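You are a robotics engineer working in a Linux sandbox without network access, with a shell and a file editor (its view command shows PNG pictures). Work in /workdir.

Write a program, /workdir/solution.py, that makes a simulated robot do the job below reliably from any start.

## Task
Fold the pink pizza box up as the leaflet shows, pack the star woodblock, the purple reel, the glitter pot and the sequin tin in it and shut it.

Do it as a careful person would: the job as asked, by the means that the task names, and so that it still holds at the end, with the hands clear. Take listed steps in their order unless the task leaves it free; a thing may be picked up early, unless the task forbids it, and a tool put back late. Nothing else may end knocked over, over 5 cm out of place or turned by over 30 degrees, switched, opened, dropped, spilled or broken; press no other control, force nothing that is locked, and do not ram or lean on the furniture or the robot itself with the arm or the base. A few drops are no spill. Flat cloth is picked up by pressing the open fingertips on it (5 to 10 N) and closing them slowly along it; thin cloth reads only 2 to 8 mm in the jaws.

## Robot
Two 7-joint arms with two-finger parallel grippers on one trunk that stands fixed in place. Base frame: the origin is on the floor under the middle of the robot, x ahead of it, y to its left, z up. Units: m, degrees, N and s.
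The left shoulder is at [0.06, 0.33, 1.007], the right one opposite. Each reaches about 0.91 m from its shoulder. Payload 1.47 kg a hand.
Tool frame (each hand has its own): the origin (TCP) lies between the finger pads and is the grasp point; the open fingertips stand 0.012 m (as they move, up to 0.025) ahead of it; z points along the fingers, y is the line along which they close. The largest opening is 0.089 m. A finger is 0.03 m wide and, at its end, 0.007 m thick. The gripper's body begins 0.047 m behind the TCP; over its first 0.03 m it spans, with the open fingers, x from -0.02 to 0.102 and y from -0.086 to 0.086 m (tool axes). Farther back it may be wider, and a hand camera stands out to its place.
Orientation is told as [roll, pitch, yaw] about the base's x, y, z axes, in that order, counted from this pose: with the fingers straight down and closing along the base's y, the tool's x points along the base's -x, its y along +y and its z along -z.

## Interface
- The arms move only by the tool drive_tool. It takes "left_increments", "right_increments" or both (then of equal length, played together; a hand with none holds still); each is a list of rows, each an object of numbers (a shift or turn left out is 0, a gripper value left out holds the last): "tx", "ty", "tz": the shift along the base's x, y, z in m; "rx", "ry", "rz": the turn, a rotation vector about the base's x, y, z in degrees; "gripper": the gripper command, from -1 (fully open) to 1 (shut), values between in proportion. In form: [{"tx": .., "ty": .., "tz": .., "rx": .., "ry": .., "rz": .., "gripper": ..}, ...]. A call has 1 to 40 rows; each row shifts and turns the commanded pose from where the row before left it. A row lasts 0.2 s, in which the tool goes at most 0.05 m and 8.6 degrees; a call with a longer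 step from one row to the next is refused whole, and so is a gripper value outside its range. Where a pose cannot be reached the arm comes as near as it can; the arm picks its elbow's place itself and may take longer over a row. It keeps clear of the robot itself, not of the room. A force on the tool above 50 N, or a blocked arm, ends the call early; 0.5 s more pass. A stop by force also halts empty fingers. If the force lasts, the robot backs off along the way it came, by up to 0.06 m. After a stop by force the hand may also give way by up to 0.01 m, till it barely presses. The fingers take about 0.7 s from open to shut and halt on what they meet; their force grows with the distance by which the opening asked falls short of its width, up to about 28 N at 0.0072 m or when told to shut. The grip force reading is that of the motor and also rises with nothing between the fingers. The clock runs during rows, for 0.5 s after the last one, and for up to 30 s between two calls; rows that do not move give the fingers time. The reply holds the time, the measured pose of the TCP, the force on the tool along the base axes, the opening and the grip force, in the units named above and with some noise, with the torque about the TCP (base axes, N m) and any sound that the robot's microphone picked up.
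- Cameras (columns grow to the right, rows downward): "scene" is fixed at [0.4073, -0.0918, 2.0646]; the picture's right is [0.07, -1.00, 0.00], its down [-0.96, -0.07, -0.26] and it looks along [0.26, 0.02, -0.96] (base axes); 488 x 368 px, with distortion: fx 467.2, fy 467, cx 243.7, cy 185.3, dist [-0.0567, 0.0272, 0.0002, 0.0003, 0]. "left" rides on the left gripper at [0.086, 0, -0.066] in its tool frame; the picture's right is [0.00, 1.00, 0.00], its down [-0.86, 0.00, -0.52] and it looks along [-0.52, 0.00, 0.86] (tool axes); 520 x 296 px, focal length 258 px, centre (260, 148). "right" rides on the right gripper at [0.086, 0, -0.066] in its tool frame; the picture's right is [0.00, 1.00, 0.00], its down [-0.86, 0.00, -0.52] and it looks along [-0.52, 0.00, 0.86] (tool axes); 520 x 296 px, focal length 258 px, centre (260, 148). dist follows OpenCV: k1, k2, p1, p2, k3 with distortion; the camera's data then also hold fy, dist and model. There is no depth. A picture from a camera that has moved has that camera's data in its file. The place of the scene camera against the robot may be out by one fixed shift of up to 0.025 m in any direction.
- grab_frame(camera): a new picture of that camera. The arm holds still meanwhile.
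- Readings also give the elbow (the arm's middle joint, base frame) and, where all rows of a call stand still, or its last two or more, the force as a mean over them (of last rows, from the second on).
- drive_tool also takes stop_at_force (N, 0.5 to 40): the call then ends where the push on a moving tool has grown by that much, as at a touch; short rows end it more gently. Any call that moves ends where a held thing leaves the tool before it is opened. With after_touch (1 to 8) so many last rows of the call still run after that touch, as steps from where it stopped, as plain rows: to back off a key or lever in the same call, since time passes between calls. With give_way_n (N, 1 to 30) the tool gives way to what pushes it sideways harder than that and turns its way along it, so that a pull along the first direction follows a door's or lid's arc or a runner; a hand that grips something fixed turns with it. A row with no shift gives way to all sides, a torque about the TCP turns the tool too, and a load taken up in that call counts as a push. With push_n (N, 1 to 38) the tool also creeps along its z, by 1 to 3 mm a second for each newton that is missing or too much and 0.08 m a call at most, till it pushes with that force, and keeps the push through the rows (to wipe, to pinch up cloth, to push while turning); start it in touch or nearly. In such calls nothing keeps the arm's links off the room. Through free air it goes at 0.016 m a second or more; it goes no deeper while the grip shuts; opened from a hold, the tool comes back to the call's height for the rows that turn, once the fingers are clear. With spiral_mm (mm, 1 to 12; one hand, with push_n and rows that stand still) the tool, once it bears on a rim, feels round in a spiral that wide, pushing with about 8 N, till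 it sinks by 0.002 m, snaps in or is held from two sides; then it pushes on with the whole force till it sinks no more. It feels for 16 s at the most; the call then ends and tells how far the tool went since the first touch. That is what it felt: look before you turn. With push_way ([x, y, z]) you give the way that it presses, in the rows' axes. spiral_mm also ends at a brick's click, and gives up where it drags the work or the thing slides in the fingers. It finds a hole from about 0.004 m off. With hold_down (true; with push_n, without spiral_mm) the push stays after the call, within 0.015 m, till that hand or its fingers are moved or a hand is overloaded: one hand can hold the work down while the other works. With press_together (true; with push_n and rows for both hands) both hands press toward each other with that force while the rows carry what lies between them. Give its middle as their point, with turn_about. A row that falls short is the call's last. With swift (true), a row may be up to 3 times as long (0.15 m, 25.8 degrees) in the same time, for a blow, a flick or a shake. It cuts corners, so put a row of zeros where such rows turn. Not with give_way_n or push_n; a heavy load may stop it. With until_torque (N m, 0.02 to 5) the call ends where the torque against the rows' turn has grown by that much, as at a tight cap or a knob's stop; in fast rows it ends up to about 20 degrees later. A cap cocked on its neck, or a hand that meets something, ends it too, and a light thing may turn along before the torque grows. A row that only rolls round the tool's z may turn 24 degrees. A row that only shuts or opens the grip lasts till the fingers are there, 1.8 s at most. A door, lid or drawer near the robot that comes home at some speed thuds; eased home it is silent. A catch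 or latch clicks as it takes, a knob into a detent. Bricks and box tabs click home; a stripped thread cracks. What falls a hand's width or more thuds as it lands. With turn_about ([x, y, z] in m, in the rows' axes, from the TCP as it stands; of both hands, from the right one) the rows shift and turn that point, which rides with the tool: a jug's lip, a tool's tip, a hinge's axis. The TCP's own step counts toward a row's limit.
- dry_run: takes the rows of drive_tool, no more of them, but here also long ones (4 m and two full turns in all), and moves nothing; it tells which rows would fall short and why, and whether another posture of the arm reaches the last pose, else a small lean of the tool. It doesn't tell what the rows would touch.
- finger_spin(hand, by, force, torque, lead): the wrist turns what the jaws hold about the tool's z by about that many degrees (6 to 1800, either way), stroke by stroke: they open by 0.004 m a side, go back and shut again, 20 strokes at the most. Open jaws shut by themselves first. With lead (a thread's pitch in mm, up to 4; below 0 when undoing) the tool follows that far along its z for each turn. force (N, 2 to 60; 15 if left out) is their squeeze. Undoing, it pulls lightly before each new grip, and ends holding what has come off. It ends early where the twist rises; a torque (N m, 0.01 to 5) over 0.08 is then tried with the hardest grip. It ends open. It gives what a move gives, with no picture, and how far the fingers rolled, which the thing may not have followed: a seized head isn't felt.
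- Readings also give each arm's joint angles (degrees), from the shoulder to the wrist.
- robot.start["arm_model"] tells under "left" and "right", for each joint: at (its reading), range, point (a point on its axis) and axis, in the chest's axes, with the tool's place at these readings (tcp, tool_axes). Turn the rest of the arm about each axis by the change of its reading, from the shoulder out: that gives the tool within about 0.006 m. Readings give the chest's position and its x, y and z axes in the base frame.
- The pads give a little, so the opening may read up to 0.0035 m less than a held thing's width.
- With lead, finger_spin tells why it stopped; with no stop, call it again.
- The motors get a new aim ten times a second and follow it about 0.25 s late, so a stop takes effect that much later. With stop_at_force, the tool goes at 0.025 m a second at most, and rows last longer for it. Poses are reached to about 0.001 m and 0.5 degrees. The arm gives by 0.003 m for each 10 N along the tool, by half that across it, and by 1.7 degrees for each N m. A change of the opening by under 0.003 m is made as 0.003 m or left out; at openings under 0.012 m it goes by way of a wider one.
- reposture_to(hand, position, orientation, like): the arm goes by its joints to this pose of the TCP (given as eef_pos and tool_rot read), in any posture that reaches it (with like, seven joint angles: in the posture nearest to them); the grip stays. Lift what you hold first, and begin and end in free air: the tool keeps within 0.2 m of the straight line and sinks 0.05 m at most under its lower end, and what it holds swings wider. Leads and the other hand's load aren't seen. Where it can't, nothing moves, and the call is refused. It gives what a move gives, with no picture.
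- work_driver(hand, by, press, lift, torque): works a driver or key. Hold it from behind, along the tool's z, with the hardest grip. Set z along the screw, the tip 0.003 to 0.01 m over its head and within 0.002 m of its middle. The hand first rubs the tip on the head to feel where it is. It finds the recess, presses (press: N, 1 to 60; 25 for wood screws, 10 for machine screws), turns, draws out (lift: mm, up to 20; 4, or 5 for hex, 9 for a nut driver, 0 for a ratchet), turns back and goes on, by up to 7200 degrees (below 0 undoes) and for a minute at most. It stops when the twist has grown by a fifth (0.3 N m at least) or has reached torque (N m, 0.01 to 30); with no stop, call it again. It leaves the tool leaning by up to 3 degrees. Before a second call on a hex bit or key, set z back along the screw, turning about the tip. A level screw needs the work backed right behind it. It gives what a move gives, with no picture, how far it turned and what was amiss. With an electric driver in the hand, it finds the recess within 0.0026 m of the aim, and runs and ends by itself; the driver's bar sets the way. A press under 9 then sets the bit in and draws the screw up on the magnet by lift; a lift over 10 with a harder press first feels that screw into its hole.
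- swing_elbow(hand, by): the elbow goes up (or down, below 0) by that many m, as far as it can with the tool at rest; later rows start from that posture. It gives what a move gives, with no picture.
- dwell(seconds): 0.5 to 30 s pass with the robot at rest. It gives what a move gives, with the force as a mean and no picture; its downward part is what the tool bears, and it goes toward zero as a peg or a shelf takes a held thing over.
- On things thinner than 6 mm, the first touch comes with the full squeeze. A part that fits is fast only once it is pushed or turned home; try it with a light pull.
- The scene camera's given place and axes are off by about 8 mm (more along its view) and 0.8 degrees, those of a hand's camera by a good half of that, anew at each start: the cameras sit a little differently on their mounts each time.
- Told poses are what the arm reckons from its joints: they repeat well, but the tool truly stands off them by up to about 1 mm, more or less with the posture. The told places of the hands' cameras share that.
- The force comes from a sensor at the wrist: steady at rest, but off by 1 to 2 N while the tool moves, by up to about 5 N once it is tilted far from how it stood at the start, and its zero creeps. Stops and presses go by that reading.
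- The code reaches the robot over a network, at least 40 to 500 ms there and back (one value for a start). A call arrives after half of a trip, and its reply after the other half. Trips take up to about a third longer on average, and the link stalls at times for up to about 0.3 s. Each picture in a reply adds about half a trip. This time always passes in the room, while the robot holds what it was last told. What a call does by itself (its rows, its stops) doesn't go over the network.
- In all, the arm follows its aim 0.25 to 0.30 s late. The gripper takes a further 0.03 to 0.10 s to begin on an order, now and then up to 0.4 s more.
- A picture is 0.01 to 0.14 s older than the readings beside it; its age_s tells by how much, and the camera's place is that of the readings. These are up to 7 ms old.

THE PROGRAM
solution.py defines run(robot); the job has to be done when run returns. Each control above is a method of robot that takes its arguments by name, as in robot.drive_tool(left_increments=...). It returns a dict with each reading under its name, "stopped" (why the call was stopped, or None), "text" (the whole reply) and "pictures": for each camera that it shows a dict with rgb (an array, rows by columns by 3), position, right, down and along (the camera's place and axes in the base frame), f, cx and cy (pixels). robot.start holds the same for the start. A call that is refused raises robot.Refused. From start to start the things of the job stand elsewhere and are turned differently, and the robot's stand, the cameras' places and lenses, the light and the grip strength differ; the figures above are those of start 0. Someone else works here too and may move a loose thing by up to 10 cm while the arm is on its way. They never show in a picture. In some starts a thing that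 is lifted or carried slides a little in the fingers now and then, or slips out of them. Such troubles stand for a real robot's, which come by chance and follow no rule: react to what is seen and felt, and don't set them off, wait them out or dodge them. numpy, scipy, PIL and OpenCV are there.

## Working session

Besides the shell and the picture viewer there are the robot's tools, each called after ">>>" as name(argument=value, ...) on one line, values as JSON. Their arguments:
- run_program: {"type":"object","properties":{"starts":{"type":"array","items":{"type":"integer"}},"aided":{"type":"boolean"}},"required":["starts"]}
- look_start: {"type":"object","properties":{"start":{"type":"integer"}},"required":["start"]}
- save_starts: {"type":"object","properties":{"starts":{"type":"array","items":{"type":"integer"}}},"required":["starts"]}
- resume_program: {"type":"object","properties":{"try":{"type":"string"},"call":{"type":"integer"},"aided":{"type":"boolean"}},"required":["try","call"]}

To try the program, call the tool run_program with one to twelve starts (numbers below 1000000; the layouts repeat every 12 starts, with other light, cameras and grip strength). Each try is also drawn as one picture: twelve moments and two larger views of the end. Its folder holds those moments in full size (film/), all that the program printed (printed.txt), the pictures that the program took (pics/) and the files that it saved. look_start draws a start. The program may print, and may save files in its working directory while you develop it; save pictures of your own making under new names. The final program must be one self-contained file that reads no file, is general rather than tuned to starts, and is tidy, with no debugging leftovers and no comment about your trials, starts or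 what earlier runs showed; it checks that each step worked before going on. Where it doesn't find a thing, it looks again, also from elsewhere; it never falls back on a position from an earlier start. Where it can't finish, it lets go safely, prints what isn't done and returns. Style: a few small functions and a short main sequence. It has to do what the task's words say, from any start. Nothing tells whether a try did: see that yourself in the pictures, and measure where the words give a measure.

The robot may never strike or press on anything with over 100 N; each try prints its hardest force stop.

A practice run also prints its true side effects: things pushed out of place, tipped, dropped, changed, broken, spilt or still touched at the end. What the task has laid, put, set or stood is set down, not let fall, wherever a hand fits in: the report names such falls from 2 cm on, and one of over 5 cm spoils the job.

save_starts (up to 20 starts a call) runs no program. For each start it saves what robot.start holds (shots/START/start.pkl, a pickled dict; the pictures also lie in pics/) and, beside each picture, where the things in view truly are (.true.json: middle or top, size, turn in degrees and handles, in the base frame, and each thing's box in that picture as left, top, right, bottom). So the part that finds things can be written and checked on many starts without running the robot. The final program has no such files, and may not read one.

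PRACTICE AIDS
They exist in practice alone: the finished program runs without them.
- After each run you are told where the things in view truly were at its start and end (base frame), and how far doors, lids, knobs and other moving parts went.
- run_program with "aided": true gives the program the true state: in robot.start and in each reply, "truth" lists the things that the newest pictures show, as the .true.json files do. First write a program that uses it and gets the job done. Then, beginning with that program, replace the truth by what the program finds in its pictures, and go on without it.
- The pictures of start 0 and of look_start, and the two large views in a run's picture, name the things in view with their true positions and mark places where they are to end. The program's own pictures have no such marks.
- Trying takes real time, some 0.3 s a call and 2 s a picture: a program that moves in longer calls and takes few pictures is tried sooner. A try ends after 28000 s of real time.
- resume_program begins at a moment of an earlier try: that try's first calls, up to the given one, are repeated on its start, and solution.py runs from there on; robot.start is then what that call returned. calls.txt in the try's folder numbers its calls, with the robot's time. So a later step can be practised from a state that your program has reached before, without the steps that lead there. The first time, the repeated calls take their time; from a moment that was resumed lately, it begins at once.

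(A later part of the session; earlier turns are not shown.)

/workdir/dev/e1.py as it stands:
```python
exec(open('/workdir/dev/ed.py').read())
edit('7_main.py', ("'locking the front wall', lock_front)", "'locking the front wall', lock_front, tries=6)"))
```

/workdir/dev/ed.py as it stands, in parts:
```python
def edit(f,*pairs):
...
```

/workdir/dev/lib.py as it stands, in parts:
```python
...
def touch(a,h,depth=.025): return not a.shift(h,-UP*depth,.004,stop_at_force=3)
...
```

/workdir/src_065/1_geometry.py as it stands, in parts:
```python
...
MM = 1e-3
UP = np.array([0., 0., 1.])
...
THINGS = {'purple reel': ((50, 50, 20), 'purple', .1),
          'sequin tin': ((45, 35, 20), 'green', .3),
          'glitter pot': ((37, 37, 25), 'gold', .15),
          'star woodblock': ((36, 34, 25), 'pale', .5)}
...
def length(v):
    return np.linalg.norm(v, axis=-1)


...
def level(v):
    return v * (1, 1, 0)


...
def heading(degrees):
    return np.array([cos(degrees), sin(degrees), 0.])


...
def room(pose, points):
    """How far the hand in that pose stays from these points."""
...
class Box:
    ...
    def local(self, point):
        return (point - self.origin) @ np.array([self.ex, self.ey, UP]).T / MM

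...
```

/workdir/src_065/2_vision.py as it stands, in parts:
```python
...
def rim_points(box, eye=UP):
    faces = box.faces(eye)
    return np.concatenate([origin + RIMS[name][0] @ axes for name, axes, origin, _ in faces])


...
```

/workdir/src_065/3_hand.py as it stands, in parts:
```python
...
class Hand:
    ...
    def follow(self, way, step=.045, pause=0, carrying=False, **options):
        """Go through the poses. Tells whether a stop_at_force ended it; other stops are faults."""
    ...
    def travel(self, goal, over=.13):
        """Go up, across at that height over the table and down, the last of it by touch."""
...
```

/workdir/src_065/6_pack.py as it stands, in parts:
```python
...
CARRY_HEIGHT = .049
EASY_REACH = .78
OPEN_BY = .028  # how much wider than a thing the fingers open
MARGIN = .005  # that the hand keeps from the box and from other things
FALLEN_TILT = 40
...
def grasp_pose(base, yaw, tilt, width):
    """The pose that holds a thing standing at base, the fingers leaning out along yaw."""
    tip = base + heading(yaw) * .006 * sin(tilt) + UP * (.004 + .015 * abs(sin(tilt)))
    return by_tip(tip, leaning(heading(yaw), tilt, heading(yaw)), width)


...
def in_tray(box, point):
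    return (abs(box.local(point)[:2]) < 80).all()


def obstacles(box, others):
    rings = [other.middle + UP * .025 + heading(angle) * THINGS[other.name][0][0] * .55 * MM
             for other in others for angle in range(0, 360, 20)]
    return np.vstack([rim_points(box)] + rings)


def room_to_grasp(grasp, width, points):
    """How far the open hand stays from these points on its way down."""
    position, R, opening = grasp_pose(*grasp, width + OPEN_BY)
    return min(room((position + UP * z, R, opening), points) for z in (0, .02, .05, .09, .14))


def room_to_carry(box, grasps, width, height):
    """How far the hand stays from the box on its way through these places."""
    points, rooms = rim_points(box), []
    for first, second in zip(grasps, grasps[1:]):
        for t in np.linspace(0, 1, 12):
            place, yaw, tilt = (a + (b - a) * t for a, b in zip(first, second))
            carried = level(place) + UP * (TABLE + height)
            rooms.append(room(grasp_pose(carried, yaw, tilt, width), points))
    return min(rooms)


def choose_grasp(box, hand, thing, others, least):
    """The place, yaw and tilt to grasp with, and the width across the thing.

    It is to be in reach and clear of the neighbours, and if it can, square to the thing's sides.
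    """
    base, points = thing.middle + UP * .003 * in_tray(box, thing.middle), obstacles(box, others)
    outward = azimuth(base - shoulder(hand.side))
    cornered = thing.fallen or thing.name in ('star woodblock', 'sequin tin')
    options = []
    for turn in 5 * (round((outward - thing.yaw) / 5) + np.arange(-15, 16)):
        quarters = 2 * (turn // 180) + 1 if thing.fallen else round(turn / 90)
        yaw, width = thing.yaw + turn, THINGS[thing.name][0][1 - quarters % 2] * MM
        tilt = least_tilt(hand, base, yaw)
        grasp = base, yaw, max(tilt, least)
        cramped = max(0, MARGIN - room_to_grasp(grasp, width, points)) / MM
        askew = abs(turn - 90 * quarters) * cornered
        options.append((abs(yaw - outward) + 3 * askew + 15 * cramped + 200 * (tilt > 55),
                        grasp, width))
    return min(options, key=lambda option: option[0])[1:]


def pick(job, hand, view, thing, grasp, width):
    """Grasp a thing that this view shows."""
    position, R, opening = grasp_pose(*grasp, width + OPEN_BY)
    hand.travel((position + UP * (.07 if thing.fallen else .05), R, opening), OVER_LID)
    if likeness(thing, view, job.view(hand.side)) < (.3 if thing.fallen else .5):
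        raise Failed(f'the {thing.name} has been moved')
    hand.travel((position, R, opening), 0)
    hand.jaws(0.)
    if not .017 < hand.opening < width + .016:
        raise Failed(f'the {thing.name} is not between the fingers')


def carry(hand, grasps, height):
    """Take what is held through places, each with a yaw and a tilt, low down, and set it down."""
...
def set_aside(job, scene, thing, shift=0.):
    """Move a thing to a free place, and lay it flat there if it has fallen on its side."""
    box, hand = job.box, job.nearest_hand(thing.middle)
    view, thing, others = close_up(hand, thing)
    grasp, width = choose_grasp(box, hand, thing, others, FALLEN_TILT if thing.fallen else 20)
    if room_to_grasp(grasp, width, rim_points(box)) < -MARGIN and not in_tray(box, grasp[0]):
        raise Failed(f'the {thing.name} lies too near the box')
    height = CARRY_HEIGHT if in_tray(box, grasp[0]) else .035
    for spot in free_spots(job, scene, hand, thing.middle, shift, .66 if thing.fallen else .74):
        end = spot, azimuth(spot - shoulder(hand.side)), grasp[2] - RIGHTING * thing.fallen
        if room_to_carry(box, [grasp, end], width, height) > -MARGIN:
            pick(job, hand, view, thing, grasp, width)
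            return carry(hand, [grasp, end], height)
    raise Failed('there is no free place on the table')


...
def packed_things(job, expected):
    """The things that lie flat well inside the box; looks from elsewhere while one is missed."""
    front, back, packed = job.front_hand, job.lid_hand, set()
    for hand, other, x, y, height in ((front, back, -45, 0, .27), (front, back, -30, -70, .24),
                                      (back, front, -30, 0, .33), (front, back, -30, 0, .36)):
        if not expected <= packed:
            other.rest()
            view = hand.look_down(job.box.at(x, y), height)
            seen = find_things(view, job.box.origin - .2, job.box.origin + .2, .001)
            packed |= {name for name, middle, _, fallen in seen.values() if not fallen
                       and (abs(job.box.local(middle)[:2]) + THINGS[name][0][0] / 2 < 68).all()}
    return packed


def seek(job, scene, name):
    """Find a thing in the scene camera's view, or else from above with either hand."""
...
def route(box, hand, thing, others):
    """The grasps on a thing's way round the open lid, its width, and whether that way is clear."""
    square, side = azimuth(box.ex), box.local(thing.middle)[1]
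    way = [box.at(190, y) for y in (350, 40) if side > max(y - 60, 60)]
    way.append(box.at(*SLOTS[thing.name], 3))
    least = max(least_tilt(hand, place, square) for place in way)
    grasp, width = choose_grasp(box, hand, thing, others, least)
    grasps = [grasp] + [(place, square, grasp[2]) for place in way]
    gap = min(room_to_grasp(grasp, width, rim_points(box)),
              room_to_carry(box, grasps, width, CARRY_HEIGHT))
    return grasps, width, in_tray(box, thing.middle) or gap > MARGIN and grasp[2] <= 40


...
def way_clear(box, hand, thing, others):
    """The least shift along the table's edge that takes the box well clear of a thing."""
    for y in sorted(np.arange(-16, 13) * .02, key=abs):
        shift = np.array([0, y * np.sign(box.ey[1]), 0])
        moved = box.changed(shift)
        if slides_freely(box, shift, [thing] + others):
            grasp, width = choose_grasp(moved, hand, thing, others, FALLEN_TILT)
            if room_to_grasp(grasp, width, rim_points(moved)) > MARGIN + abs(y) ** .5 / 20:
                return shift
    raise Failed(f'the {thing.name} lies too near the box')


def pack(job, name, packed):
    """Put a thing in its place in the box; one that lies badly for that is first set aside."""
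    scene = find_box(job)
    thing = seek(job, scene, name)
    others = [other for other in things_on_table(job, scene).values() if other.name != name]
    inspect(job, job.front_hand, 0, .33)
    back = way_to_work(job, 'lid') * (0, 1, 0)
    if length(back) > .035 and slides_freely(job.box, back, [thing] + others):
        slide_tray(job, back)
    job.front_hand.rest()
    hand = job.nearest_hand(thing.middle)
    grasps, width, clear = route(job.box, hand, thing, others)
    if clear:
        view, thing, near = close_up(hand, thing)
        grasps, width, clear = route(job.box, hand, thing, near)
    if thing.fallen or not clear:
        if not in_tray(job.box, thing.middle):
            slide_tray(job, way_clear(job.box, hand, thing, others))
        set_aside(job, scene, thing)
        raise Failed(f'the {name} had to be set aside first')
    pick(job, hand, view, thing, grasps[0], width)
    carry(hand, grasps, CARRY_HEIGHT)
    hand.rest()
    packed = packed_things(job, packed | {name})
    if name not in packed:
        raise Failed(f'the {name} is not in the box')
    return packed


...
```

View /workdir/a.png

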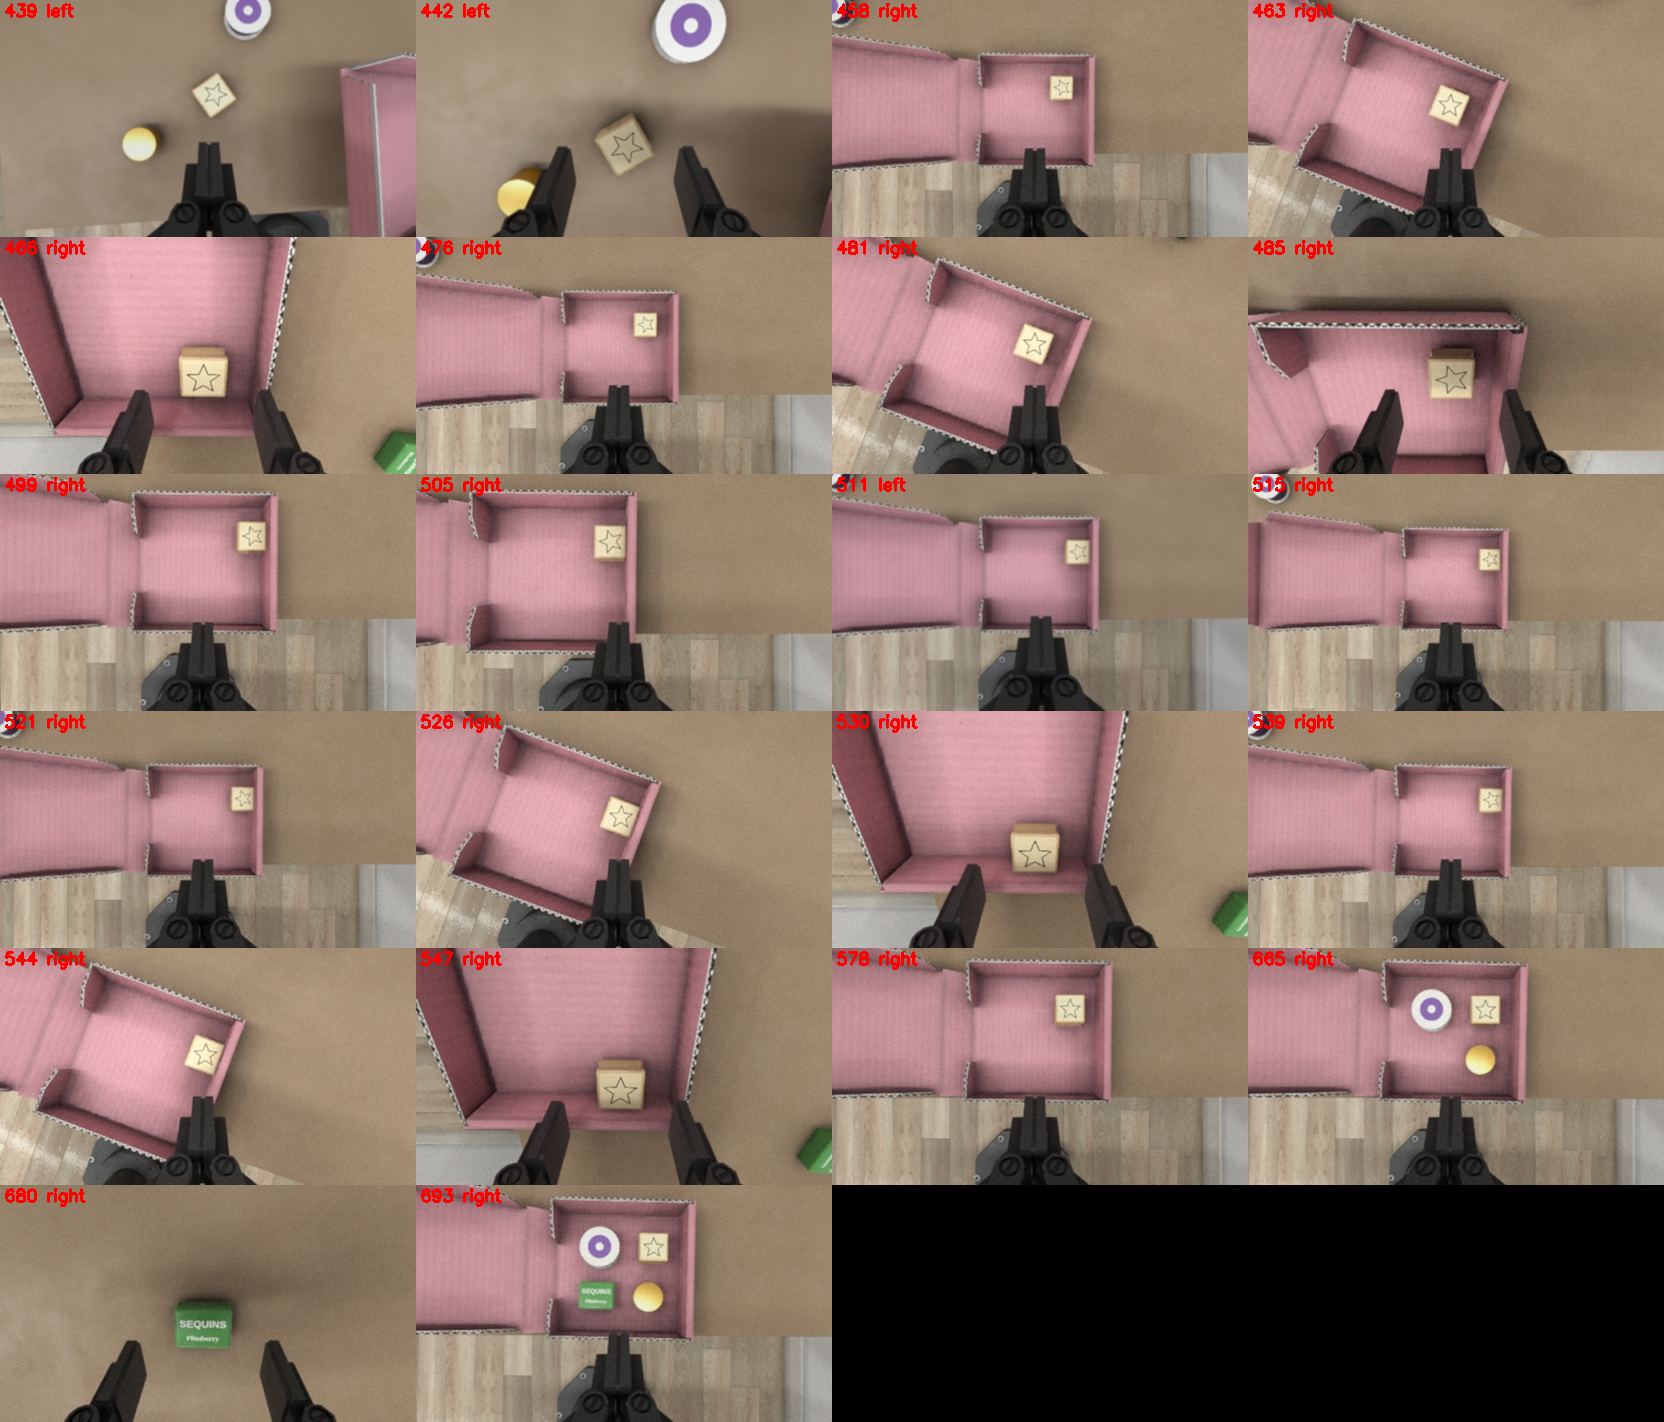

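```bash
cd /workdir; cat src/7_main.py; cat dev/mkstate.py; cat dev/build.py; cat dev/ed.py
```

```text
# ---------------------------------------------------------------- the job

def back_off(job):
    """Set down what is held, let go and take both hands clear of the table."""
    for hand in sorted(job.hands, key=lambda hand: hand.pressing):
        if not hand.resting and not hand.pressing:
            if hand.asked == 0 and hand.opening > .015:
                hand.shift(-UP * (hand.tip[2] - TABLE), .004, stop_at_force=3)
            if hand.asked == 0 and hand.opening > .001:
                hand.jaws(min(hand.opening + .015, OPEN))
            if hand.tip[2] < TABLE + .01 and hand.tip[0] < (job.edge or 0) + .01:
                hand.shift(-hand.axes[:, 2] * .04, .01, stop_at_force=15)
        hand.rest()


def attempt(job, what, step, *arguments, tries=4):
    """Do a step; if it goes wrong, take the hands away, find the box anew and do it again."""
    for count in range(tries):
        try:
            if count:
                back_off(job)
                find_box(job)
            return step(job, *arguments)
        except Failed as trouble:
            print(f'{what}: {trouble}')
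    raise Failed(what)


def survey(job):
    find_box(job)
    views = calibrate(job, [job.nearest_hand(job.box.at(0, BALANCE))])
    views += [View(*shot, job.errors) for shot in job.robot.start['pictures'].items()]
    job.edge = find_table_edge(views, job.box)
    job.box = Box(job.box.origin, job.box.yaw, -np.sign(cos(job.box.yaw)))


def lay_out(job):
    clear_way(job, sliding=True)
    bring(job, 'side')
    views = calibrate(job, job.hands)
    job.edge = find_table_edge(views, job.box)


def fold_box(job):
    attempt(job, 'folding the first side', fold_side, 1)
    attempt(job, 'making room', clear_way, False, tries=6)
    attempt(job, 'turning the blank', turn_round, job.front_hand, 90 - 90 * job.box.mirror)
    attempt(job, 'folding the second side', fold_side, -1)
    for s in (-1, 1):
        attempt(job, 'folding the front ears', fold_ear, 'front ear', s)
    attempt(job, 'raising the front wall', raise_front)
    attempt(job, 'locking the front wall', lock_front, tries=6)
    for s in (-1, 1):
        attempt(job, 'folding the back ears', fold_ear, 'back ear', s)
    attempt(job, 'raising the back wall', raise_back)
    for s in (-1, 1, 0):
        attempt(job, 'folding the wings and the flap', start_crease, s)
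    attempt(job, 'creasing the wings and the flap', finish_creases)


def pack_box(job):
    packed = set()
    for name in 2 * list(SLOTS):
        if name not in packed:
            packed = attempt(job, f'packing the {name}', pack, name, packed, tries=8)
    if len(packed) < len(SLOTS):
        raise Failed('packing the box')


def run(robot):
    job = Job(robot)
    try:
        attempt(job, 'finding the blank', survey)
        attempt(job, 'bringing the blank to the edge', lay_out, tries=6)
        attempt(job, 'making room', clear_way, False, tries=6)
        fold_box(job)
        pack_box(job)
        attempt(job, 'drawing the box onto the table', draw_in)
        attempt(job, 'shutting the box', shut)
        print('The box is folded, packed and shut.')
    except Failed as step:
        print(f'Not done: {step}, and what comes after it.')
    try:
        back_off(job)
    except Failed as trouble:
        print(f'The hands are not clear: {trouble}')
"""mkstate.py RUN STEP CALL SCENEPIC HANDPIC : state of a folded box, from a final run's pictures"""
import sys,pickle,os; B=sys.argv[1:]; sys.argv=sys.argv[:1]
exec(open('/workdir/dev/pics.py').read())
V=raw(B[0]); K=list(V); err={k:np.zeros(6) for k in ('scene','left','right')}
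for v in V.values(): v.errors=err
s=''.join(V[k].camera[0] for k in K); i=s.index('sllllrrrr'); views=[V[k] for k in K[i:i+9]]
box,q=search_box(Box(np.zeros(3),0),views[0]); box,_=fit(box,views[1:2],reaches=(30,20,10,5))
for _ in range(2): box,share=fit(box,views,calibrate=True,reaches=(14,10,6,3,2,2))
edge=find_table_edge(views,box); m=-np.sign(cos(box.yaw))
A={**LOCKED,'back wall':30,'flap':57,**{(n,s):89 for n in('back ear','wing') for s in(-1,1)}}
box=Box(np.zeros(3),90-90*m,m).changed(angles=A); box,q=search_box(box,V[int(B[3])]); box,q2=fit(box,[V[int(B[4])]],reaches=(8,4,2,2))
print(share,edge,q,q2,box.origin/MM,box.yaw,m)
d=f'/workdir/runs/fake'; os.makedirs(d,exist_ok=True)
pickle.dump((vars(box),err,edge,[(0.,False,True)]*2),open(f'{d}/step_{int(B[1]):02d}.pkl','wb')); open(d+'/probe.txt','w').write(f'[{B[2]}] STEP {B[1]} x\n')
"""build.py [final] | [first=N last=N tries=N from=runs/x]"""
import sys,glob,re,py_compile
src=''.join(open(f).read() for f in sorted(glob.glob('/workdir/src/*.py')))
A=dict(a.split('=') for a in sys.argv[1:] if '=' in a)
if 'final' not in sys.argv:
    first=int(A.get('first',1)); res=None; call=0
    if 'from' in A:
        res=open(f"/workdir/{A['from']}/step_{first:02d}.pkl",'rb').read()
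        call=int(re.search(rf"\[(\d+)\] STEP {first} ",open(f"/workdir/{A['from']}/probe.txt").read()).group(1)); print('resume at call',call)
    src+=f"\nFIRST={first}; LAST={A.get('last',99)}; TRIES={A.get('tries',0)}; RESUME={res!r}; CALL={call}\n"+open('/workdir/dev/probe.py').read()
    if 'extra' in A: src+=open('/workdir/dev/'+A['extra']).read()
open('/workdir/solution.py','w').write(src); py_compile.compile('/workdir/solution.py',doraise=True); exec(src.replace("open('probe.txt','a')","None"),{}); print(src.count('\n'),'lines')
def edit(f,*pairs):
    p='/workdir/src/'+f; s=open(p).read()
    for a,b in pairs:
        if isinstance(a,tuple):
            i=s.index(a[0]); j=s.index(a[1],i) if a[1] else len(s); s=s[:i]+b+s[j:]
        else:
            assert s.count(a)==1,(f,a,s.count(a)); s=s.replace(a,b)
    open(p,'w').write(s)
```

```bash
cd /workdir; ls src; cat src/4_*.py
```

```text
1_geometry.py
2_vision.py
3_hand.py
4_place.py
5_fold.py
6_pack.py
7_main.py


# ---------------------------------------------------------------- finding and placing the box

UPRIGHT_REACH = .69  # the x to which an upright hand gets straight ahead of the robot
# for each stage, the point of the box that is put on the table's edge
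WORK_POINT = {'side': (81.5, 35), 'front': (35, -150), 'lid': (80, 256), 'shut': (95, 0)}


def find_box(job):
    """Find the box with the scene camera, or else with a hand's; gives the scene camera's view."""
    for hand in job.hands:
        hand.rest()
    scene = job.view('scene')
    enough = .5 if job.edge else .4  # fewer edges are found before the cameras are calibrated
    box, share = search_box(job.box, scene)
    for hand in job.hands:
        if share < enough:
            box, share = search_box(job.box, hand.look_down(np.array([.58, 0, 0]), .45))
            hand.rest()
    if share < enough:
        raise Failed('the box is not to be seen')
    job.box = box
    return scene


def inspect(job, hand, y=BALANCE, height=.3, folds=()):
    """Measure the box from above. folds gives the range to search for each panel just folded."""
    view = hand.look_down(job.box.at(0, y) - (.02, 0, 0), height)
    box = job.box
    for name, low, high in folds:
        box = scan_fold(box, view, name, low, high)
    trials = [box] + [box.changed(heading(box.yaw + a) * .015) for a in range(0, 360, 90)]
    box, share = fit(box, [view], reaches=(8, 4, 2, 2))
    if share < .6:
        box, share = best_fit(trials, view, reaches=(8, 4, 2, 2))
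    if share < .4:
        raise Failed('the box is not where it was')
    job.box = box
    return box.angles


def calibrate(job, hands):
    """Find how the cameras sit on their mounts from several views of the flat blank."""
    views = [find_box(job)]
    for hand in hands:
        for yaw, y, height in ((0, .14, .3), (85, .08, .22), (-85, -.08, .22), (0, -.14, .24)):
            point = job.box.at(0, BALANCE) + (-.02, y * SIDE[hand.side], 0)
            views.append(hand.look_down(point, height, yaw * SIDE[hand.side]))
        hand.rest()
    box, _ = fit(job.box, views[1:2], reaches=(30, 20, 10, 5))
    job.box, share = fit(box, views, calibrate=True, reaches=(14, 10, 6, 3, 2, 2))
    if share < .5:
        raise Failed('the pictures of the blank do not agree')
    return views


def way_to_work(job, stage):
    """The shift that brings the box before the robot, jutting out as that stage needs."""
    box, (x, y) = job.box, WORK_POINT[stage]
    near = min(box.at(x, y)[0], box.at(-x, y)[0])
    return np.array([job.edge - near, -box.at(0, BALANCE)[1], 0])


def bring(job, stage):
    """Slide the box to its place under a fingertip."""
    for _ in range(4):
        shift = way_to_work(job, stage)
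        if abs(shift[0]) < .006 and abs(shift[1]) < .02:
            return
        for hand in job.hands:
            hand.rest()
        point = job.box.at(0, 10, 15)
        hand = job.nearest_hand(point + shift / 2)
        R = leaning(level(point - shoulder(hand.side)), 15, heading(0))
        hand.travel(by_tip(point, R, 0.), .19)
        hand.touch_down()
        rows = hand.rows([(hand.position + shift * 1.14, hand.axes, None)], .005)
        for first in range(0, len(rows), 35):
            hand.press(10, [{}] * 5 * (first == 0) + [row for row, _ in rows[first:first + 35]])
        job.box = job.box.changed(shift)
        find_box(job)
    raise Failed('the box does not slide to its place')


def clamp(job, stage, hand, y, force=30):
    """Have the box in its place with that hand holding its floor down."""
    if hand.pressing:
        return
    bring(job, stage)
    box = job.box
    other, = set(job.hands) - {hand}
    front = hand is job.front_hand
    other.rest()
    far = box.ex * np.sign(box.ex[0])
    R = leaning(box.ey * (1 if front else -1), 35, far)
    hand.travel(by_tip(box.at(0, y, 18) + far * .012, R, 0.), .19)
    hand.hold_down(force)
    inspect(job, other, 190 if front else -10, .33)


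def turn_round(job, hand, goal_yaw):
    """Take the blank by the side that stands and swing it round, so that the other is near."""
    sense = -SIDE[hand.side]
    inspect(job, hand)
    box = job.box
    R = aim(-UP, -box.ey)
    hand.travel(by_tip(box.at(84, 45, 19), R, .045))
    hand.follow([by_tip(box.at(82, 45, 16), R, .02)])
    hand.jaws(0.)
    if not .001 < hand.opening < .007:
        raise Failed('the side wall is not between the fingers')
    start, middle = hand.position, box.at(0, BALANCE)
    angle = wrap(goal_yaw - box.yaw - 90 * sense) + 90 * sense
    near, way = job.edge + .03, []
    end = np.clip(UPRIGHT_REACH - .082, near, job.edge + .081)
    for t in np.linspace(0, 1, 38):
        x = np.interp(t, (0, .2, .8, 1), (middle[0], near, near, end))
        pivot, turn = (x, middle[1] * (1 - t), TABLE + .002), turned(UP * angle * t)
        way.append((pivot + turn @ (start - middle), turn @ R, None))
    hand.follow(way + [(way[-1][0] - UP * .002, way[-1][1], None)], carrying=True)
    hand.jaws(.045)
    find_box(job)
    if abs(wrap(job.box.yaw - goal_yaw)) > 4:
        raise Failed('the blank did not turn with the hand')


def slide_tray(job, shift):
    """Take the folded box by its front wall and slide it."""
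    if not shift.any():
        return
    box, hand = job.box, job.front_hand
    job.lid_hand.rest()
    hand.travel(by_tip(box.at(0, -84, 27), aim(-UP, box.ex), .023), .1)
    hand.jaws(0.)
    if not .003 < hand.opening < .013:
        raise Failed('the front wall is not between the fingers')
    hand.shift(shift, .012, carrying=True)
    hand.jaws(.023)
    job.box = box.changed(shift)
    inspect(job, hand, 0, .33)
    hand.rest()
```

```bash
cd /workdir; cat src/3_hand.py; cat dev/probe.py; grep -n "def rim_points" -A22 src/*.py; grep -n "^THINGS" -A8 src/*.py; grep -n "grab_frame" runs/065_start51/calls.txt | awk '{print $1,$2}' | tail -52 | tr '\n' ';'
```

```text
# ---------------------------------------------------------------- moving

class Job:
    """The robot, its latest readings, and what is known of the table."""

    def __init__(self, robot):
        self.robot, self.reading = robot, robot.start
        self.hands = [Hand(self, side) for side in SIDE]
        self.errors = {camera: np.zeros(6) for camera in ('scene', *SIDE)}
        self.box = Box(np.zeros(3), 0)
        self.edge = None
        self.clicks = 0

    def call(self, control, **arguments):
        try:
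            reply = getattr(self.robot, control)(**arguments)
        except self.robot.Refused as refusal:
            raise Failed(f'{control} was refused: {refusal}') from None
        if 'left_eef_pos' in reply:
            self.reading = reply
        self.clicks += sum(heard.count('click') for heard in re.findall('heard.*', reply['text']))
        return reply

    def view(self, camera):
        picture = self.call('grab_frame', camera=camera)['pictures'][camera]
        return View(camera, picture, self.errors)

    def nearest_hand(self, point):
        return min(self.hands, key=lambda hand: hand.distance(point))

    @property
    def front_hand(self):
        return self.nearest_hand(-self.box.ey)

    @property
    def lid_hand(self):
        return self.nearest_hand(self.box.ey)


class Hand:
    """One arm. A pose is the TCP's position, the tool's axes and an opening (None: as it is)."""

    def __init__(self, job, side):
        self.job, self.side = job, side
        self.asked = self.opening
        self.pressing = self.resting = False

    @property
    def opening(self):
        return self.job.reading[self.side + '_opening']

    @property
    def force(self):
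        return np.array(self.job.reading[self.side + '_ft_force'])

    @property
    def position(self):
        return np.array(self.job.reading[self.side + '_eef_pos'])

    @property
    def axes(self):
        angles = self.job.reading[self.side + '_tool_rot']
        return Rotation.from_euler('xyz', angles, degrees=True).as_matrix() @ FINGERS_DOWN

    @property
    def tip(self):
        return self.position + self.axes[:, 2] * tip_ahead(self.opening)

    def distance(self, point):
        return length(level(point - shoulder(self.side)))

    def reaches(self, position, R):
        wrist = (position - shoulder(self.side)) @ R - (0, 0, WRIST_BEHIND)
        return np.hypot(wrist[2], length(wrist[:2]) - WRIST_ASIDE) < ARM_REACH

    def drive(self, rows, **options):
        self.resting = False
        return self.job.call('drive_tool', **{self.side + '_increments': list(rows)}, **options)

    def rows(self, way, step):
        """The rows that lead through the poses, each with the pose at which it ends."""
        p, R, w = self.position, self.axes, self.asked
        rows = []
        for q, Q, v in way:
            v, turn = w if v is None else v, turn_between(R, Q)
            count = int(np.ceil(max(1, length(q - p) / step, length(turn) / 8.3)))
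            for t in np.arange(1, count + 1) / count:
                row = dict(zip(('tx', 'ty', 'tz', 'rx', 'ry', 'rz'),
                               (np.append(q - p, turn) / count).tolist()))
                if v != w:
                    row['gripper'] = gripper(w + (v - w) * t)
                rows.append((row, (p + (q - p) * t, turned(turn * t) @ R, w + (v - w) * t)))
            p, R, w = q, Q, v
        return rows

    def follow(self, way, step=.045, pause=0, carrying=False, **options):
        """Go through the poses. Tells whether a stop_at_force ended it; other stops are faults."""
        for _ in range(8):
            rows, poses = zip(*self.rows(way, step))
            done = min(len(rows), 40 - pause)
            reply = self.drive(rows[:done] + ({},) * pause * (done == len(rows)), **options)
            stopped, row = reply['stopped'] or '', re.search(r'stopped in row (\d+)', reply['text'])
            if row:
                done = int(np.clip(int(row.group(1)), 1, done))
            self.asked, way = poses[done - 1][2], poses[done:]
            if "robot's body" in reply['text'] and length(poses[done - 1][0] - self.position) > .02:
                raise Failed(f'the {self.side} arm would meet the trunk')
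            if 'held thing' in stopped:
                if carrying:
                    raise Failed('it slipped out of the fingers')
            elif stopped:
                if 'stop_at_force' in options:
                    return True
                raise Failed(f'the {self.side} hand was stopped: {stopped}')
            if not way:
                return False
        raise Failed(f'the {self.side} hand does not get on')

    def shift(self, by, step=.045, **options):
        return self.follow([(self.position + by, self.axes, None)], step, **options)

    def jaws(self, opening):
        self.asked = opening
        self.drive([{'gripper': gripper(opening)}])

    def travel(self, goal, over=.13):
        """Go up, across at that height over the table and down, the last of it by touch."""
        target, R, opening = goal
        (lean0, yaw0), (lean1, yaw1) = lean_and_yaw(self.axes), lean_and_yaw(R)
        start, end = (p + UP * max(0, TABLE + over - p[2]) for p in (self.position, target))
        out0, out1 = (azimuth(p - shoulder(self.side)) for p in (start, end))
        yaw0, yaw1 = out0 + wrap(yaw0 - out0), out1 + wrap(yaw1 - out1)
        swing = np.hypot(yaw1 - yaw0, length(lean1 - lean0))
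        count = int(np.ceil(max(1, length(end - start) / .044, swing / 8)))
        way = [(start, self.axes, None)] + [
            (start + (end - start) * t,
             turned(lean0 + (lean1 - lean0) * t) @ aim(-UP, heading(yaw0 + (yaw1 - yaw0) * t)),
             opening) for t in np.arange(1, count + 1) / count]
        guarded = min(end[2] - target[2], max(.015, TABLE + .055 - target[2]))
        self.follow(way + [(target + UP * guarded, R, opening)])
        for _ in range(2):
            if length(self.position - target) > .0012:
                if self.follow([goal], .005, stop_at_force=10):
                    raise Failed(f'something is in the way of the {self.side} hand')
        if length(self.position - target) > .004 or length(turn_between(self.axes, R)) > 2.5:
            raise Failed(f'the {self.side} hand cannot reach its place')

    def touch_down(self, depth=.025):
        if not self.shift(-UP * depth, .004, stop_at_force=3):
            raise Failed(f'the {self.side} hand felt nothing under it')

    def press(self, force, rows=({},) * 6, keep=False):
        self.pressing = True
        self.drive(rows, push_n=force, push_way=[0, 0, -1], hold_down=keep)

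    def hold_down(self, force):
        """Press on what lies under the fingers and keep doing so, with no push sideways."""
        self.touch_down()
        self.press(force, keep=True)
        ease = self.rows([(self.position + level(self.force) * .0007, self.axes, None)], .003)
        self.press(force, [row for row, _ in ease], keep=True)

    def release(self):
        if self.pressing:
            self.pressing = False
            self.shift(UP * .012, .004)
            self.shift(UP * .06)

    def rest(self):
        """Go to the side, out of the scene camera's view, into a plain posture."""
        if self.resting:
            return
        self.release()
        if self.position[2] < TABLE + .2:
            self.shift(UP * (TABLE + .22 - self.position[2]))
        home = np.array([.3, .42 * SIDE[self.side], TABLE + .24])
        try:
            self.job.call('reposture_to', hand=self.side, position=home.tolist(),
                          orientation=[0, 0, 180], like=[0, -40, 0, 145, 0, 75, 0])
        except Failed:
            self.travel((home, aim(-UP, heading(0)), None), .24)
        self.resting = True

    def look_down(self, point, height, yaw=0):
        """A picture from straight above a point, or as near as the arm gets, fingers shut."""
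        R = leaning(heading(yaw), HAND_CAMERA_TILT, heading(yaw))
        goal = level(point) + UP * (TABLE + height) - R @ HAND_CAMERA
        nearer = goal - np.arange(0, .5, .005)[:, None] * unit(level(goal - shoulder(self.side)))
        goal = next((p for p in nearer if self.reaches(p, R)), goal)
        higher, box = goal + np.arange(0, .2, .02)[:, None] * UP, rim_points(self.job.box)
        goal = next((p for p in higher if room((p, R, 0.), box) > .02), higher[-1])
        self.travel((goal, R, 0.), max(height - .1, OVER_LID))
        self.drive([{}])
        return self.job.view(self.side)


def gripper(opening):
    return float(np.clip(1 - 2 * opening / OPEN, -1, 1))


# ======== development probe
import pickle as _pk, time as _tm
np.set_printoptions(precision=1, suppress=True, linewidth=200)
_S={'left side':'Ls','right side':'Rs','left front ear':'Lfe','right front ear':'Rfe','left back ear':'Lbe','right back ear':'Rbe','front wall':'fw','wall top':'top','inner wall':'in','back wall':'bw','lid':'lid','lid flap':'flap','left lid wing':'Lw','right lid wing':'Rw'}
_T={}; _N=[0]; _LOG=open('probe.txt','a'); _F={}
def _p(*a): print(f'[{_N[0]}]',*a,file=_LOG,flush=True)
def _short(job,n):
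    if isinstance(n,tuple): n=('right ' if n[1]*job.box.mirror>0 else 'left ')+n[0].replace('wing','lid wing')
    return _S.get('lid flap' if n=='flap' else n)
_call=Job.call
def _c(self,control,**k):
    try: r=_call(self,control,**k)
    except Failed as e: _p('   >>',str(e)[:200]); raise
    _N[0]+=1
    if _N[0]>CALL+1000: raise SystemExit
    print(f'#### [{_N[0]}]',control,{a:(len(b) if a.endswith('increments') else b) for a,b in k.items()},'\n'+r['text'],file=open('texts.txt','a'))
    _F.clear(); _F.update({t['name'].replace('pink pizza box ',''):t for t in r.get('truth') or []}); _T.update(_F)
    extra=[l for l in r['text'].split('\n') if not re.match(r'(left|right)(_| joints allow)|chest|time_s',l) and 'as much as was asked' not in l and not re.fullmatch(r'stops so far: \d+, the hardest at \d+ N',l)]
    if extra and control!='grab_frame': _p('   >>',' | '.join(extra)[:260])
    if control=='grab_frame': _pk.dump((dict(_F),vars(self.box),{c:e.copy() for c,e in self.errors.items()},self.edge),open(f'state_{_N[0]:03d}_{k["camera"]}.pkl','wb'))
    return r
Job.call=_c
def _state(job):
    b=job.box; t=_T.get('pink pizza box'); tr={_S[k]:v['now'] for k,v in _F.items() if k in _S}
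    o=f"{b.origin[:2]/MM} {wrap(b.yaw):.1f}"+(f" err {np.r_[(b.origin-t['centre'])[:2]/MM,wrap(b.yaw-t['yaw'])]}" if t else '')
    return o+' '+' '.join(f"{_short(job,n)}={a:.0f}"+(f"/{tr[_short(job,n)]:.0f}" if _short(job,n) in tr else '') for n,a in b.angles.items() if n!='floor' and (a or abs(tr.get(_short(job,n),0))>2))
_Q=[0]; _fit=fit
def fit(*a,**k):
    r=_fit(*a,**k); _Q[0]=r[1]; return r
def _wrap(name):
    f=globals()[name]
    def g(job,*a,**k):
        try: return f(job,*a,**k)
        finally: _p(' ',name,f'q{_Q[0]:.2f}',_state(job))
    globals()[name]=g
for _n in ('inspect','calibrate'): _wrap(_n)
_attempt=attempt; _STEP=[0]
def attempt(job,what,step,*a,**k):
    _STEP[0]+=1
    if _STEP[0]<FIRST or _STEP[0]>LAST: return
    _p('STEP',_STEP[0],what,[x for x in a if not isinstance(x,Hand)],f"t={job.reading['time_s']:.0f}")
    _pk.dump((vars(job.box),job.errors,job.edge,[(h.asked,h.pressing,h.resting) for h in job.hands]),open(f'step_{_STEP[0]:02d}.pkl','wb'))
    def s(job,*a):
        try: return step(job,*a)
        except Failed as e:
            _p('!!!!',e,[job.reading[h.side+'_joint angles'] for h in job.hands if not h.resting]); raise
    return _attempt(job,what,s,*a,**({'tries':TRIES} if TRIES else k))
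_pick=pick
def pick(job,hand,view,thing,g,w):
    _p('  pick',thing.name,'fallen'*bool(thing.fallen),hand.side,g[0][:2]/MM,f'yaw {g[1]:.0f} tilt {g[2]} room {room_to_grasp(g,w,rim_points(job.box))/MM:.0f}'); _pick(job,hand,view,thing,g,w); _p('  w',hand.opening)
_slide=slide_tray
def slide_tray(job,shift): _p('  slide',shift/MM); _slide(job,shift)
_carry=carry
def carry(hand,places,*a):
    _carry(hand,places,*a); _p('  carried to',places[-1][0][:2]/MM)
_init=Job.__init__
def _i(self,robot):
    _init(self,robot)
    if RESUME:
        b,self.errors,self.edge,H=_pk.loads(RESUME); self.box=Box(b['origin'],b['yaw'],b['mirror'],b['angles']); _N[0]=CALL
        for h,s in zip(self.hands,H): h.asked,h.pressing,h.resting=s
Job.__init__=_i
src/2_vision.py:54:def rim_points(box, eye=UP):
src/2_vision.py-55-    faces = box.faces(eye)
src/2_vision.py-56-    return np.concatenate([origin + RIMS[name][0] @ axes for name, axes, origin, _ in faces])
src/2_vision.py-57-
src/2_vision.py-58-
src/2_vision.py-59-RIM_PANEL = np.concatenate([[i] * len(RIMS[name][0]) for i, name in enumerate(PANELS)])
src/2_vision.py-60-RIM_IS_CUT = np.concatenate([RIMS[name][2] for name in PANELS])
src/2_vision.py-61-
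src/2_vision.py-62-
src/2_vision.py-63-def expected_edges(box, view):
src/2_vision.py-64-    """The rim points' pixels and outward normals, and at which of them the pink should end."""
src/2_vision.py-65-    faces, points = list(box.faces(view.eye)), rim_points(box, view.eye)
src/2_vision.py-66-    outward = np.concatenate([RIMS[name][1] @ axes for name, axes, _, _ in faces])
src/2_vision.py-67-    onward = np.concatenate([RIMS[name][1][:, ::-1] * (1, -1) @ axes for name, axes, _, _ in faces])
src/2_vision.py-68-    pixels = view.pixels(points)
src/2_vision.py-69-    normals = unit(view.pixels(points + onward) - pixels)[:, ::-1] * (1, -1)
src/2_vision.py-70-    normals *= np.sign(np.sum(normals * (view.pixels(points + outward) - pixels), 1))[:, None]
src/2_vision.py-71-    visible, covered = view.shows(pixels), np.zeros(len(points), bool)
src/2_vision.py-72-    for i, (name, axes, origin, toward) in enumerate(faces):
src/2_vision.py-73-        mask = filled(view.pink.shape, [view.pixels(origin + PANELS[name][2] @ axes)])
src/2_vision.py-74-        over = sample(mask, np.stack([pixels, pixels + 2 * normals])) > .5
src/2_vision.py-75-        visible &= ~(over[0] & ((points - origin) @ toward < -2 * MM) & (RIM_PANEL != i))
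src/2_vision.py-76-        covered |= over[1]
src/1_geometry.py:27:THINGS = {'purple reel': ((50, 50, 20), 'purple', .1),
src/1_geometry.py-28-          'sequin tin': ((45, 35, 20), 'green', .3),
src/1_geometry.py-29-          'glitter pot': ((37, 37, 25), 'gold', .15),
src/1_geometry.py-30-          'star woodblock': ((36, 34, 25), 'pale', .5)}
src/1_geometry.py-31-
src/1_geometry.py-32-# as seen from above; yaw is that of the long side, and fallen means lying on its side
src/1_geometry.py-33-Thing = namedtuple('Thing', 'name middle yaw fallen')
src/1_geometry.py-34-
src/1_geometry.py-35-
419:419 829.7;422:422 834.8;427:427 842.1;428:428 842.5;432:432 847.8;437:437 855.2;441:441 860.4;455:455 886.7;460:460 891.5;466:466 900.1;470:470 906.7;472:472 908.9;473:473 909.3;476:476 913.5;481:481 921.0;485:485 928.7;489:489 933.7;490:490 934.1;494:494 939.4;499:499 946.8;502:502 952.1;507:507 959.5;508:508 960.0;512:512 965.3;517:517 972.8;520:520 978.1;533:533 1000.6;536:536 1004.0;539:539 1008.6;544:544 1016.0;549:549 1020.8;552:552 1026.3;562:562 1042.3;563:563 1042.7;567:567 1048.2;572:572 1055.2;575:575 1058.9;588:588 1085.4;591:591 1088.9;596:596 1095.0;602:602 1102.7;606:606 1107.3;620:620 1135.5;623:623 1138.9;627:627 1144.3;632:632 1152.3;635:635 1156.4;648:648 1180.0;652:652 1183.4;663:663 1195.9;668:668 1203.1;701:701 1287.5;
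```

```bash
cd /workdir; cat > /tmp/e.py <<'E'
exec(open('/workdir/dev/ed.py').read())
edit('6_pack.py',
("OPEN_BY = .028  # how much wider than a thing the fingers open\n", ""),
(("def obstacles(box, others):", "def room_to_carry"),
'''def open_grasp(box, grasp, width):
    """The pose round a thing with the fingers open, less wide between the tray's walls."""
    return grasp_pose(*grasp, width + (.012 if in_tray(box, grasp[0]) else .028))


def room_to_grasp(box, grasp, width, others=()):
    """How far the open hand stays from the box and from these things on its way down."""
    rings = [other.middle + UP * .025 + heading(angle) * THINGS[other.name][0][0] * .55 * MM
             for other in others for angle in range(0, 360, 20)]
    points = np.vstack([rim_points(box)] + rings)
    position, R, opening = open_grasp(box, grasp, width)
    return min(room((position + UP * z, R, opening), points) for z in (0, .02, .05, .09, .14))


'''),
("    base, points = thing.middle + UP * .003 * in_tray(box, thing.middle), obstacles(box, others)\n",
 "    inside = in_tray(box, thing.middle)\n    base = thing.middle + UP * .003 * inside\n"),
("MARGIN - room_to_grasp(grasp, width, points)) / MM", "MARGIN - room_to_grasp(box, grasp, width, others)) / MM"),
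("askew = abs(turn - 90 * quarters) * cornered\n", "askew = abs(turn - 90 * quarters) * cornered * (10 if inside else 1)\n"),
("    position, R, opening = grasp_pose(*grasp, width + OPEN_BY)\n    hand.travel((position + UP * (.07",
 "    position, R, opening = open_grasp(job.box, grasp, width)\n    hand.travel((position + UP * (.07"),
("    hand.travel((position, R, opening), 0)\n", "    hand.travel((position, R, opening), .06)\n"),
("if room_to_grasp(grasp, width, rim_points(box)) < -MARGIN and", "if room_to_grasp(box, grasp, width) < -MARGIN and"),
("    gap = min(room_to_grasp(grasp, width, rim_points(box)),\n              room_to_carry(box, grasps, width, CARRY_HEIGHT))\n",
 "    gap = min(room_to_grasp(box, grasp, width), room_to_carry(box, grasps, width, CARRY_HEIGHT))\n"),
("if room_to_grasp(grasp, width, rim_points(moved)) > MARGIN", "if room_to_grasp(moved, grasp, width) > MARGIN"),
("    pick(job, hand, view, thing, grasps[0], width)\n    carry(hand, grasps, CARRY_HEIGHT)\n",
 "    if length(level(thing.middle - grasps[-1][0])) > .008:\n"
 "        pick(job, hand, view, thing, grasps[0], width)\n        carry(hand, grasps, CARRY_HEIGHT)\n"),
)
E
python3 /tmp/e.py; sed -i 's/room_to_grasp(g,w,rim_points(job.box))/room_to_grasp(job.box,g,w)/' dev/probe.py; grep -n "OPEN_BY\|obstacles" src/*.py; sed -n 424,428p runs/065_start51/calls.txt; sed -n 468,473p runs/065_start51/calls.txt; python3 dev/mkstate.py 065_start51 19 426 452 458; python3 dev/build.py first=19 last=19 from=runs/fake
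```

```text
424 838.4 s drive_tool
425 840.0 s drive_tool
426 842.0 s reposture_to
427 842.1 s grab_frame
428 842.5 s grab_frame
468 905.7 s drive_tool
469 906.6 s drive_tool
470 906.7 s grab_frame
471 908.7 s reposture_to
472 908.9 s grab_frame
473 909.3 s grab_frame
0.8853795211411105 0.47949029473585275 0.6955684007707129 0.6920529801324503 [550.8 -80.7 740. ] -0.7170163988008421 1.0
resume at call 426
1631 lines
```

```bash
cd /workdir; cat > /tmp/e.py <<'E'
exec(open('/workdir/dev/ed.py').read())
edit('3_hand.py',
("        self.follow(way + [(target + UP * guarded, R, opening)])\n        for _ in range(2):\n",
 '''        self.follow(way + [(target + UP * guarded, R, opening)])
        self.approach(goal)

    def approach(self, goal):
        """Go straight to a pose, slowly and by touch."""
        target, R, _ = goal
        for _ in range(2):
'''))
edit('6_pack.py',
("    hand.travel((position, R, opening), .06)\n", "    hand.approach((position, R, opening))\n"),
("def open_grasp(box, grasp, width):", '''def well_inside(box, thing):
    reach = abs(box.local(thing.middle)[:2]) + THINGS[thing.name][0][0] / 2
    return not thing.fallen and (reach < 68).all()


def open_grasp(box, grasp, width):'''),
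(("            packed |= {name for name, middle", "    return packed\n\n\ndef seek"),
 "            packed |= {name for name, thing in seen.items() if well_inside(job.box, thing)}\n"),
("    if length(level(thing.middle - grasps[-1][0])) > .008:\n",
 "    if not well_inside(job.box, thing) or length(level(thing.middle - grasps[-1][0])) > .01:\n"),
)
E
python3 /tmp/e.py; python3 dev/build.py first=19 last=19 from=runs/fake; grep -n "def find_things" -A40 src/2_vision.py | head -70
```

```text
resume at call 426
1640 lines
243:def find_things(view, low, high, step):
244-    """The things in a part of the picture: by their tops, or else by whatever of them shows."""
245-    rgb, points = view.plan(low, high, step, .022)
246-    classes = colour_classes(rgb, step)
247-    ground = classes['table'] | classes['card']
248-    tops = classes['purple'] | classes['green'] | classes['gold'] | classes['pale']
249-    found = []
250-    for doubt, odd, leeway in ((0, tops, .5), (1, ~ground, .8)):
251-        for inside in patches(odd, ground, step):
252-            name = next((name for name, (_, colour, share) in THINGS.items()
253-                         if classes[colour][inside].mean() > share / (1 + 3 * doubt)), None)
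254-            if name:
255-                corners = cv2.boxPoints(cv2.minAreaRect(np.float32(points[inside][:, :2] / MM)))
256-                sides = sorted(np.diff(corners[:3], axis=0), key=length, reverse=True)
257-                scale = length(np.array(sides)) / THINGS[name][0][:2]
258-                middle = level(points[inside].mean(axis=0)) + UP * TABLE
259-                misfit = abs(np.log(scale)).max()
260-                if misfit < leeway:
261-                    thing = Thing(name, middle, azimuth(sides[0]), scale[1] < .78)
262-                    found.append((doubt + misfit, thing))
263-    return {thing.name: thing for _, thing in sorted(found, key=lambda f: -f[0])}
264-
265-
266-def likeness(thing, before, after):
267-    """How well a thing's top in one picture matches what a later one shows at that place."""
268-    across, depth, height = np.array(THINGS[thing.name][0]) * MM
269-    middle, height = thing.middle, depth if thing.fallen else height
270-
271-    def reliefs(view, half):
272-        tones = tones_of(view.plan(middle - half, middle + half, MM, height)[0])
273-        return cv2.split(tones - cv2.GaussianBlur(tones, (0, 0), 5))
274-
275-    return max(cv2.matchTemplate(new, old, cv2.TM_CCOEFF_NORMED).max() for new, old
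276-               in zip(reliefs(after, .55 * across + .008), reliefs(before, .55 * across)))
```

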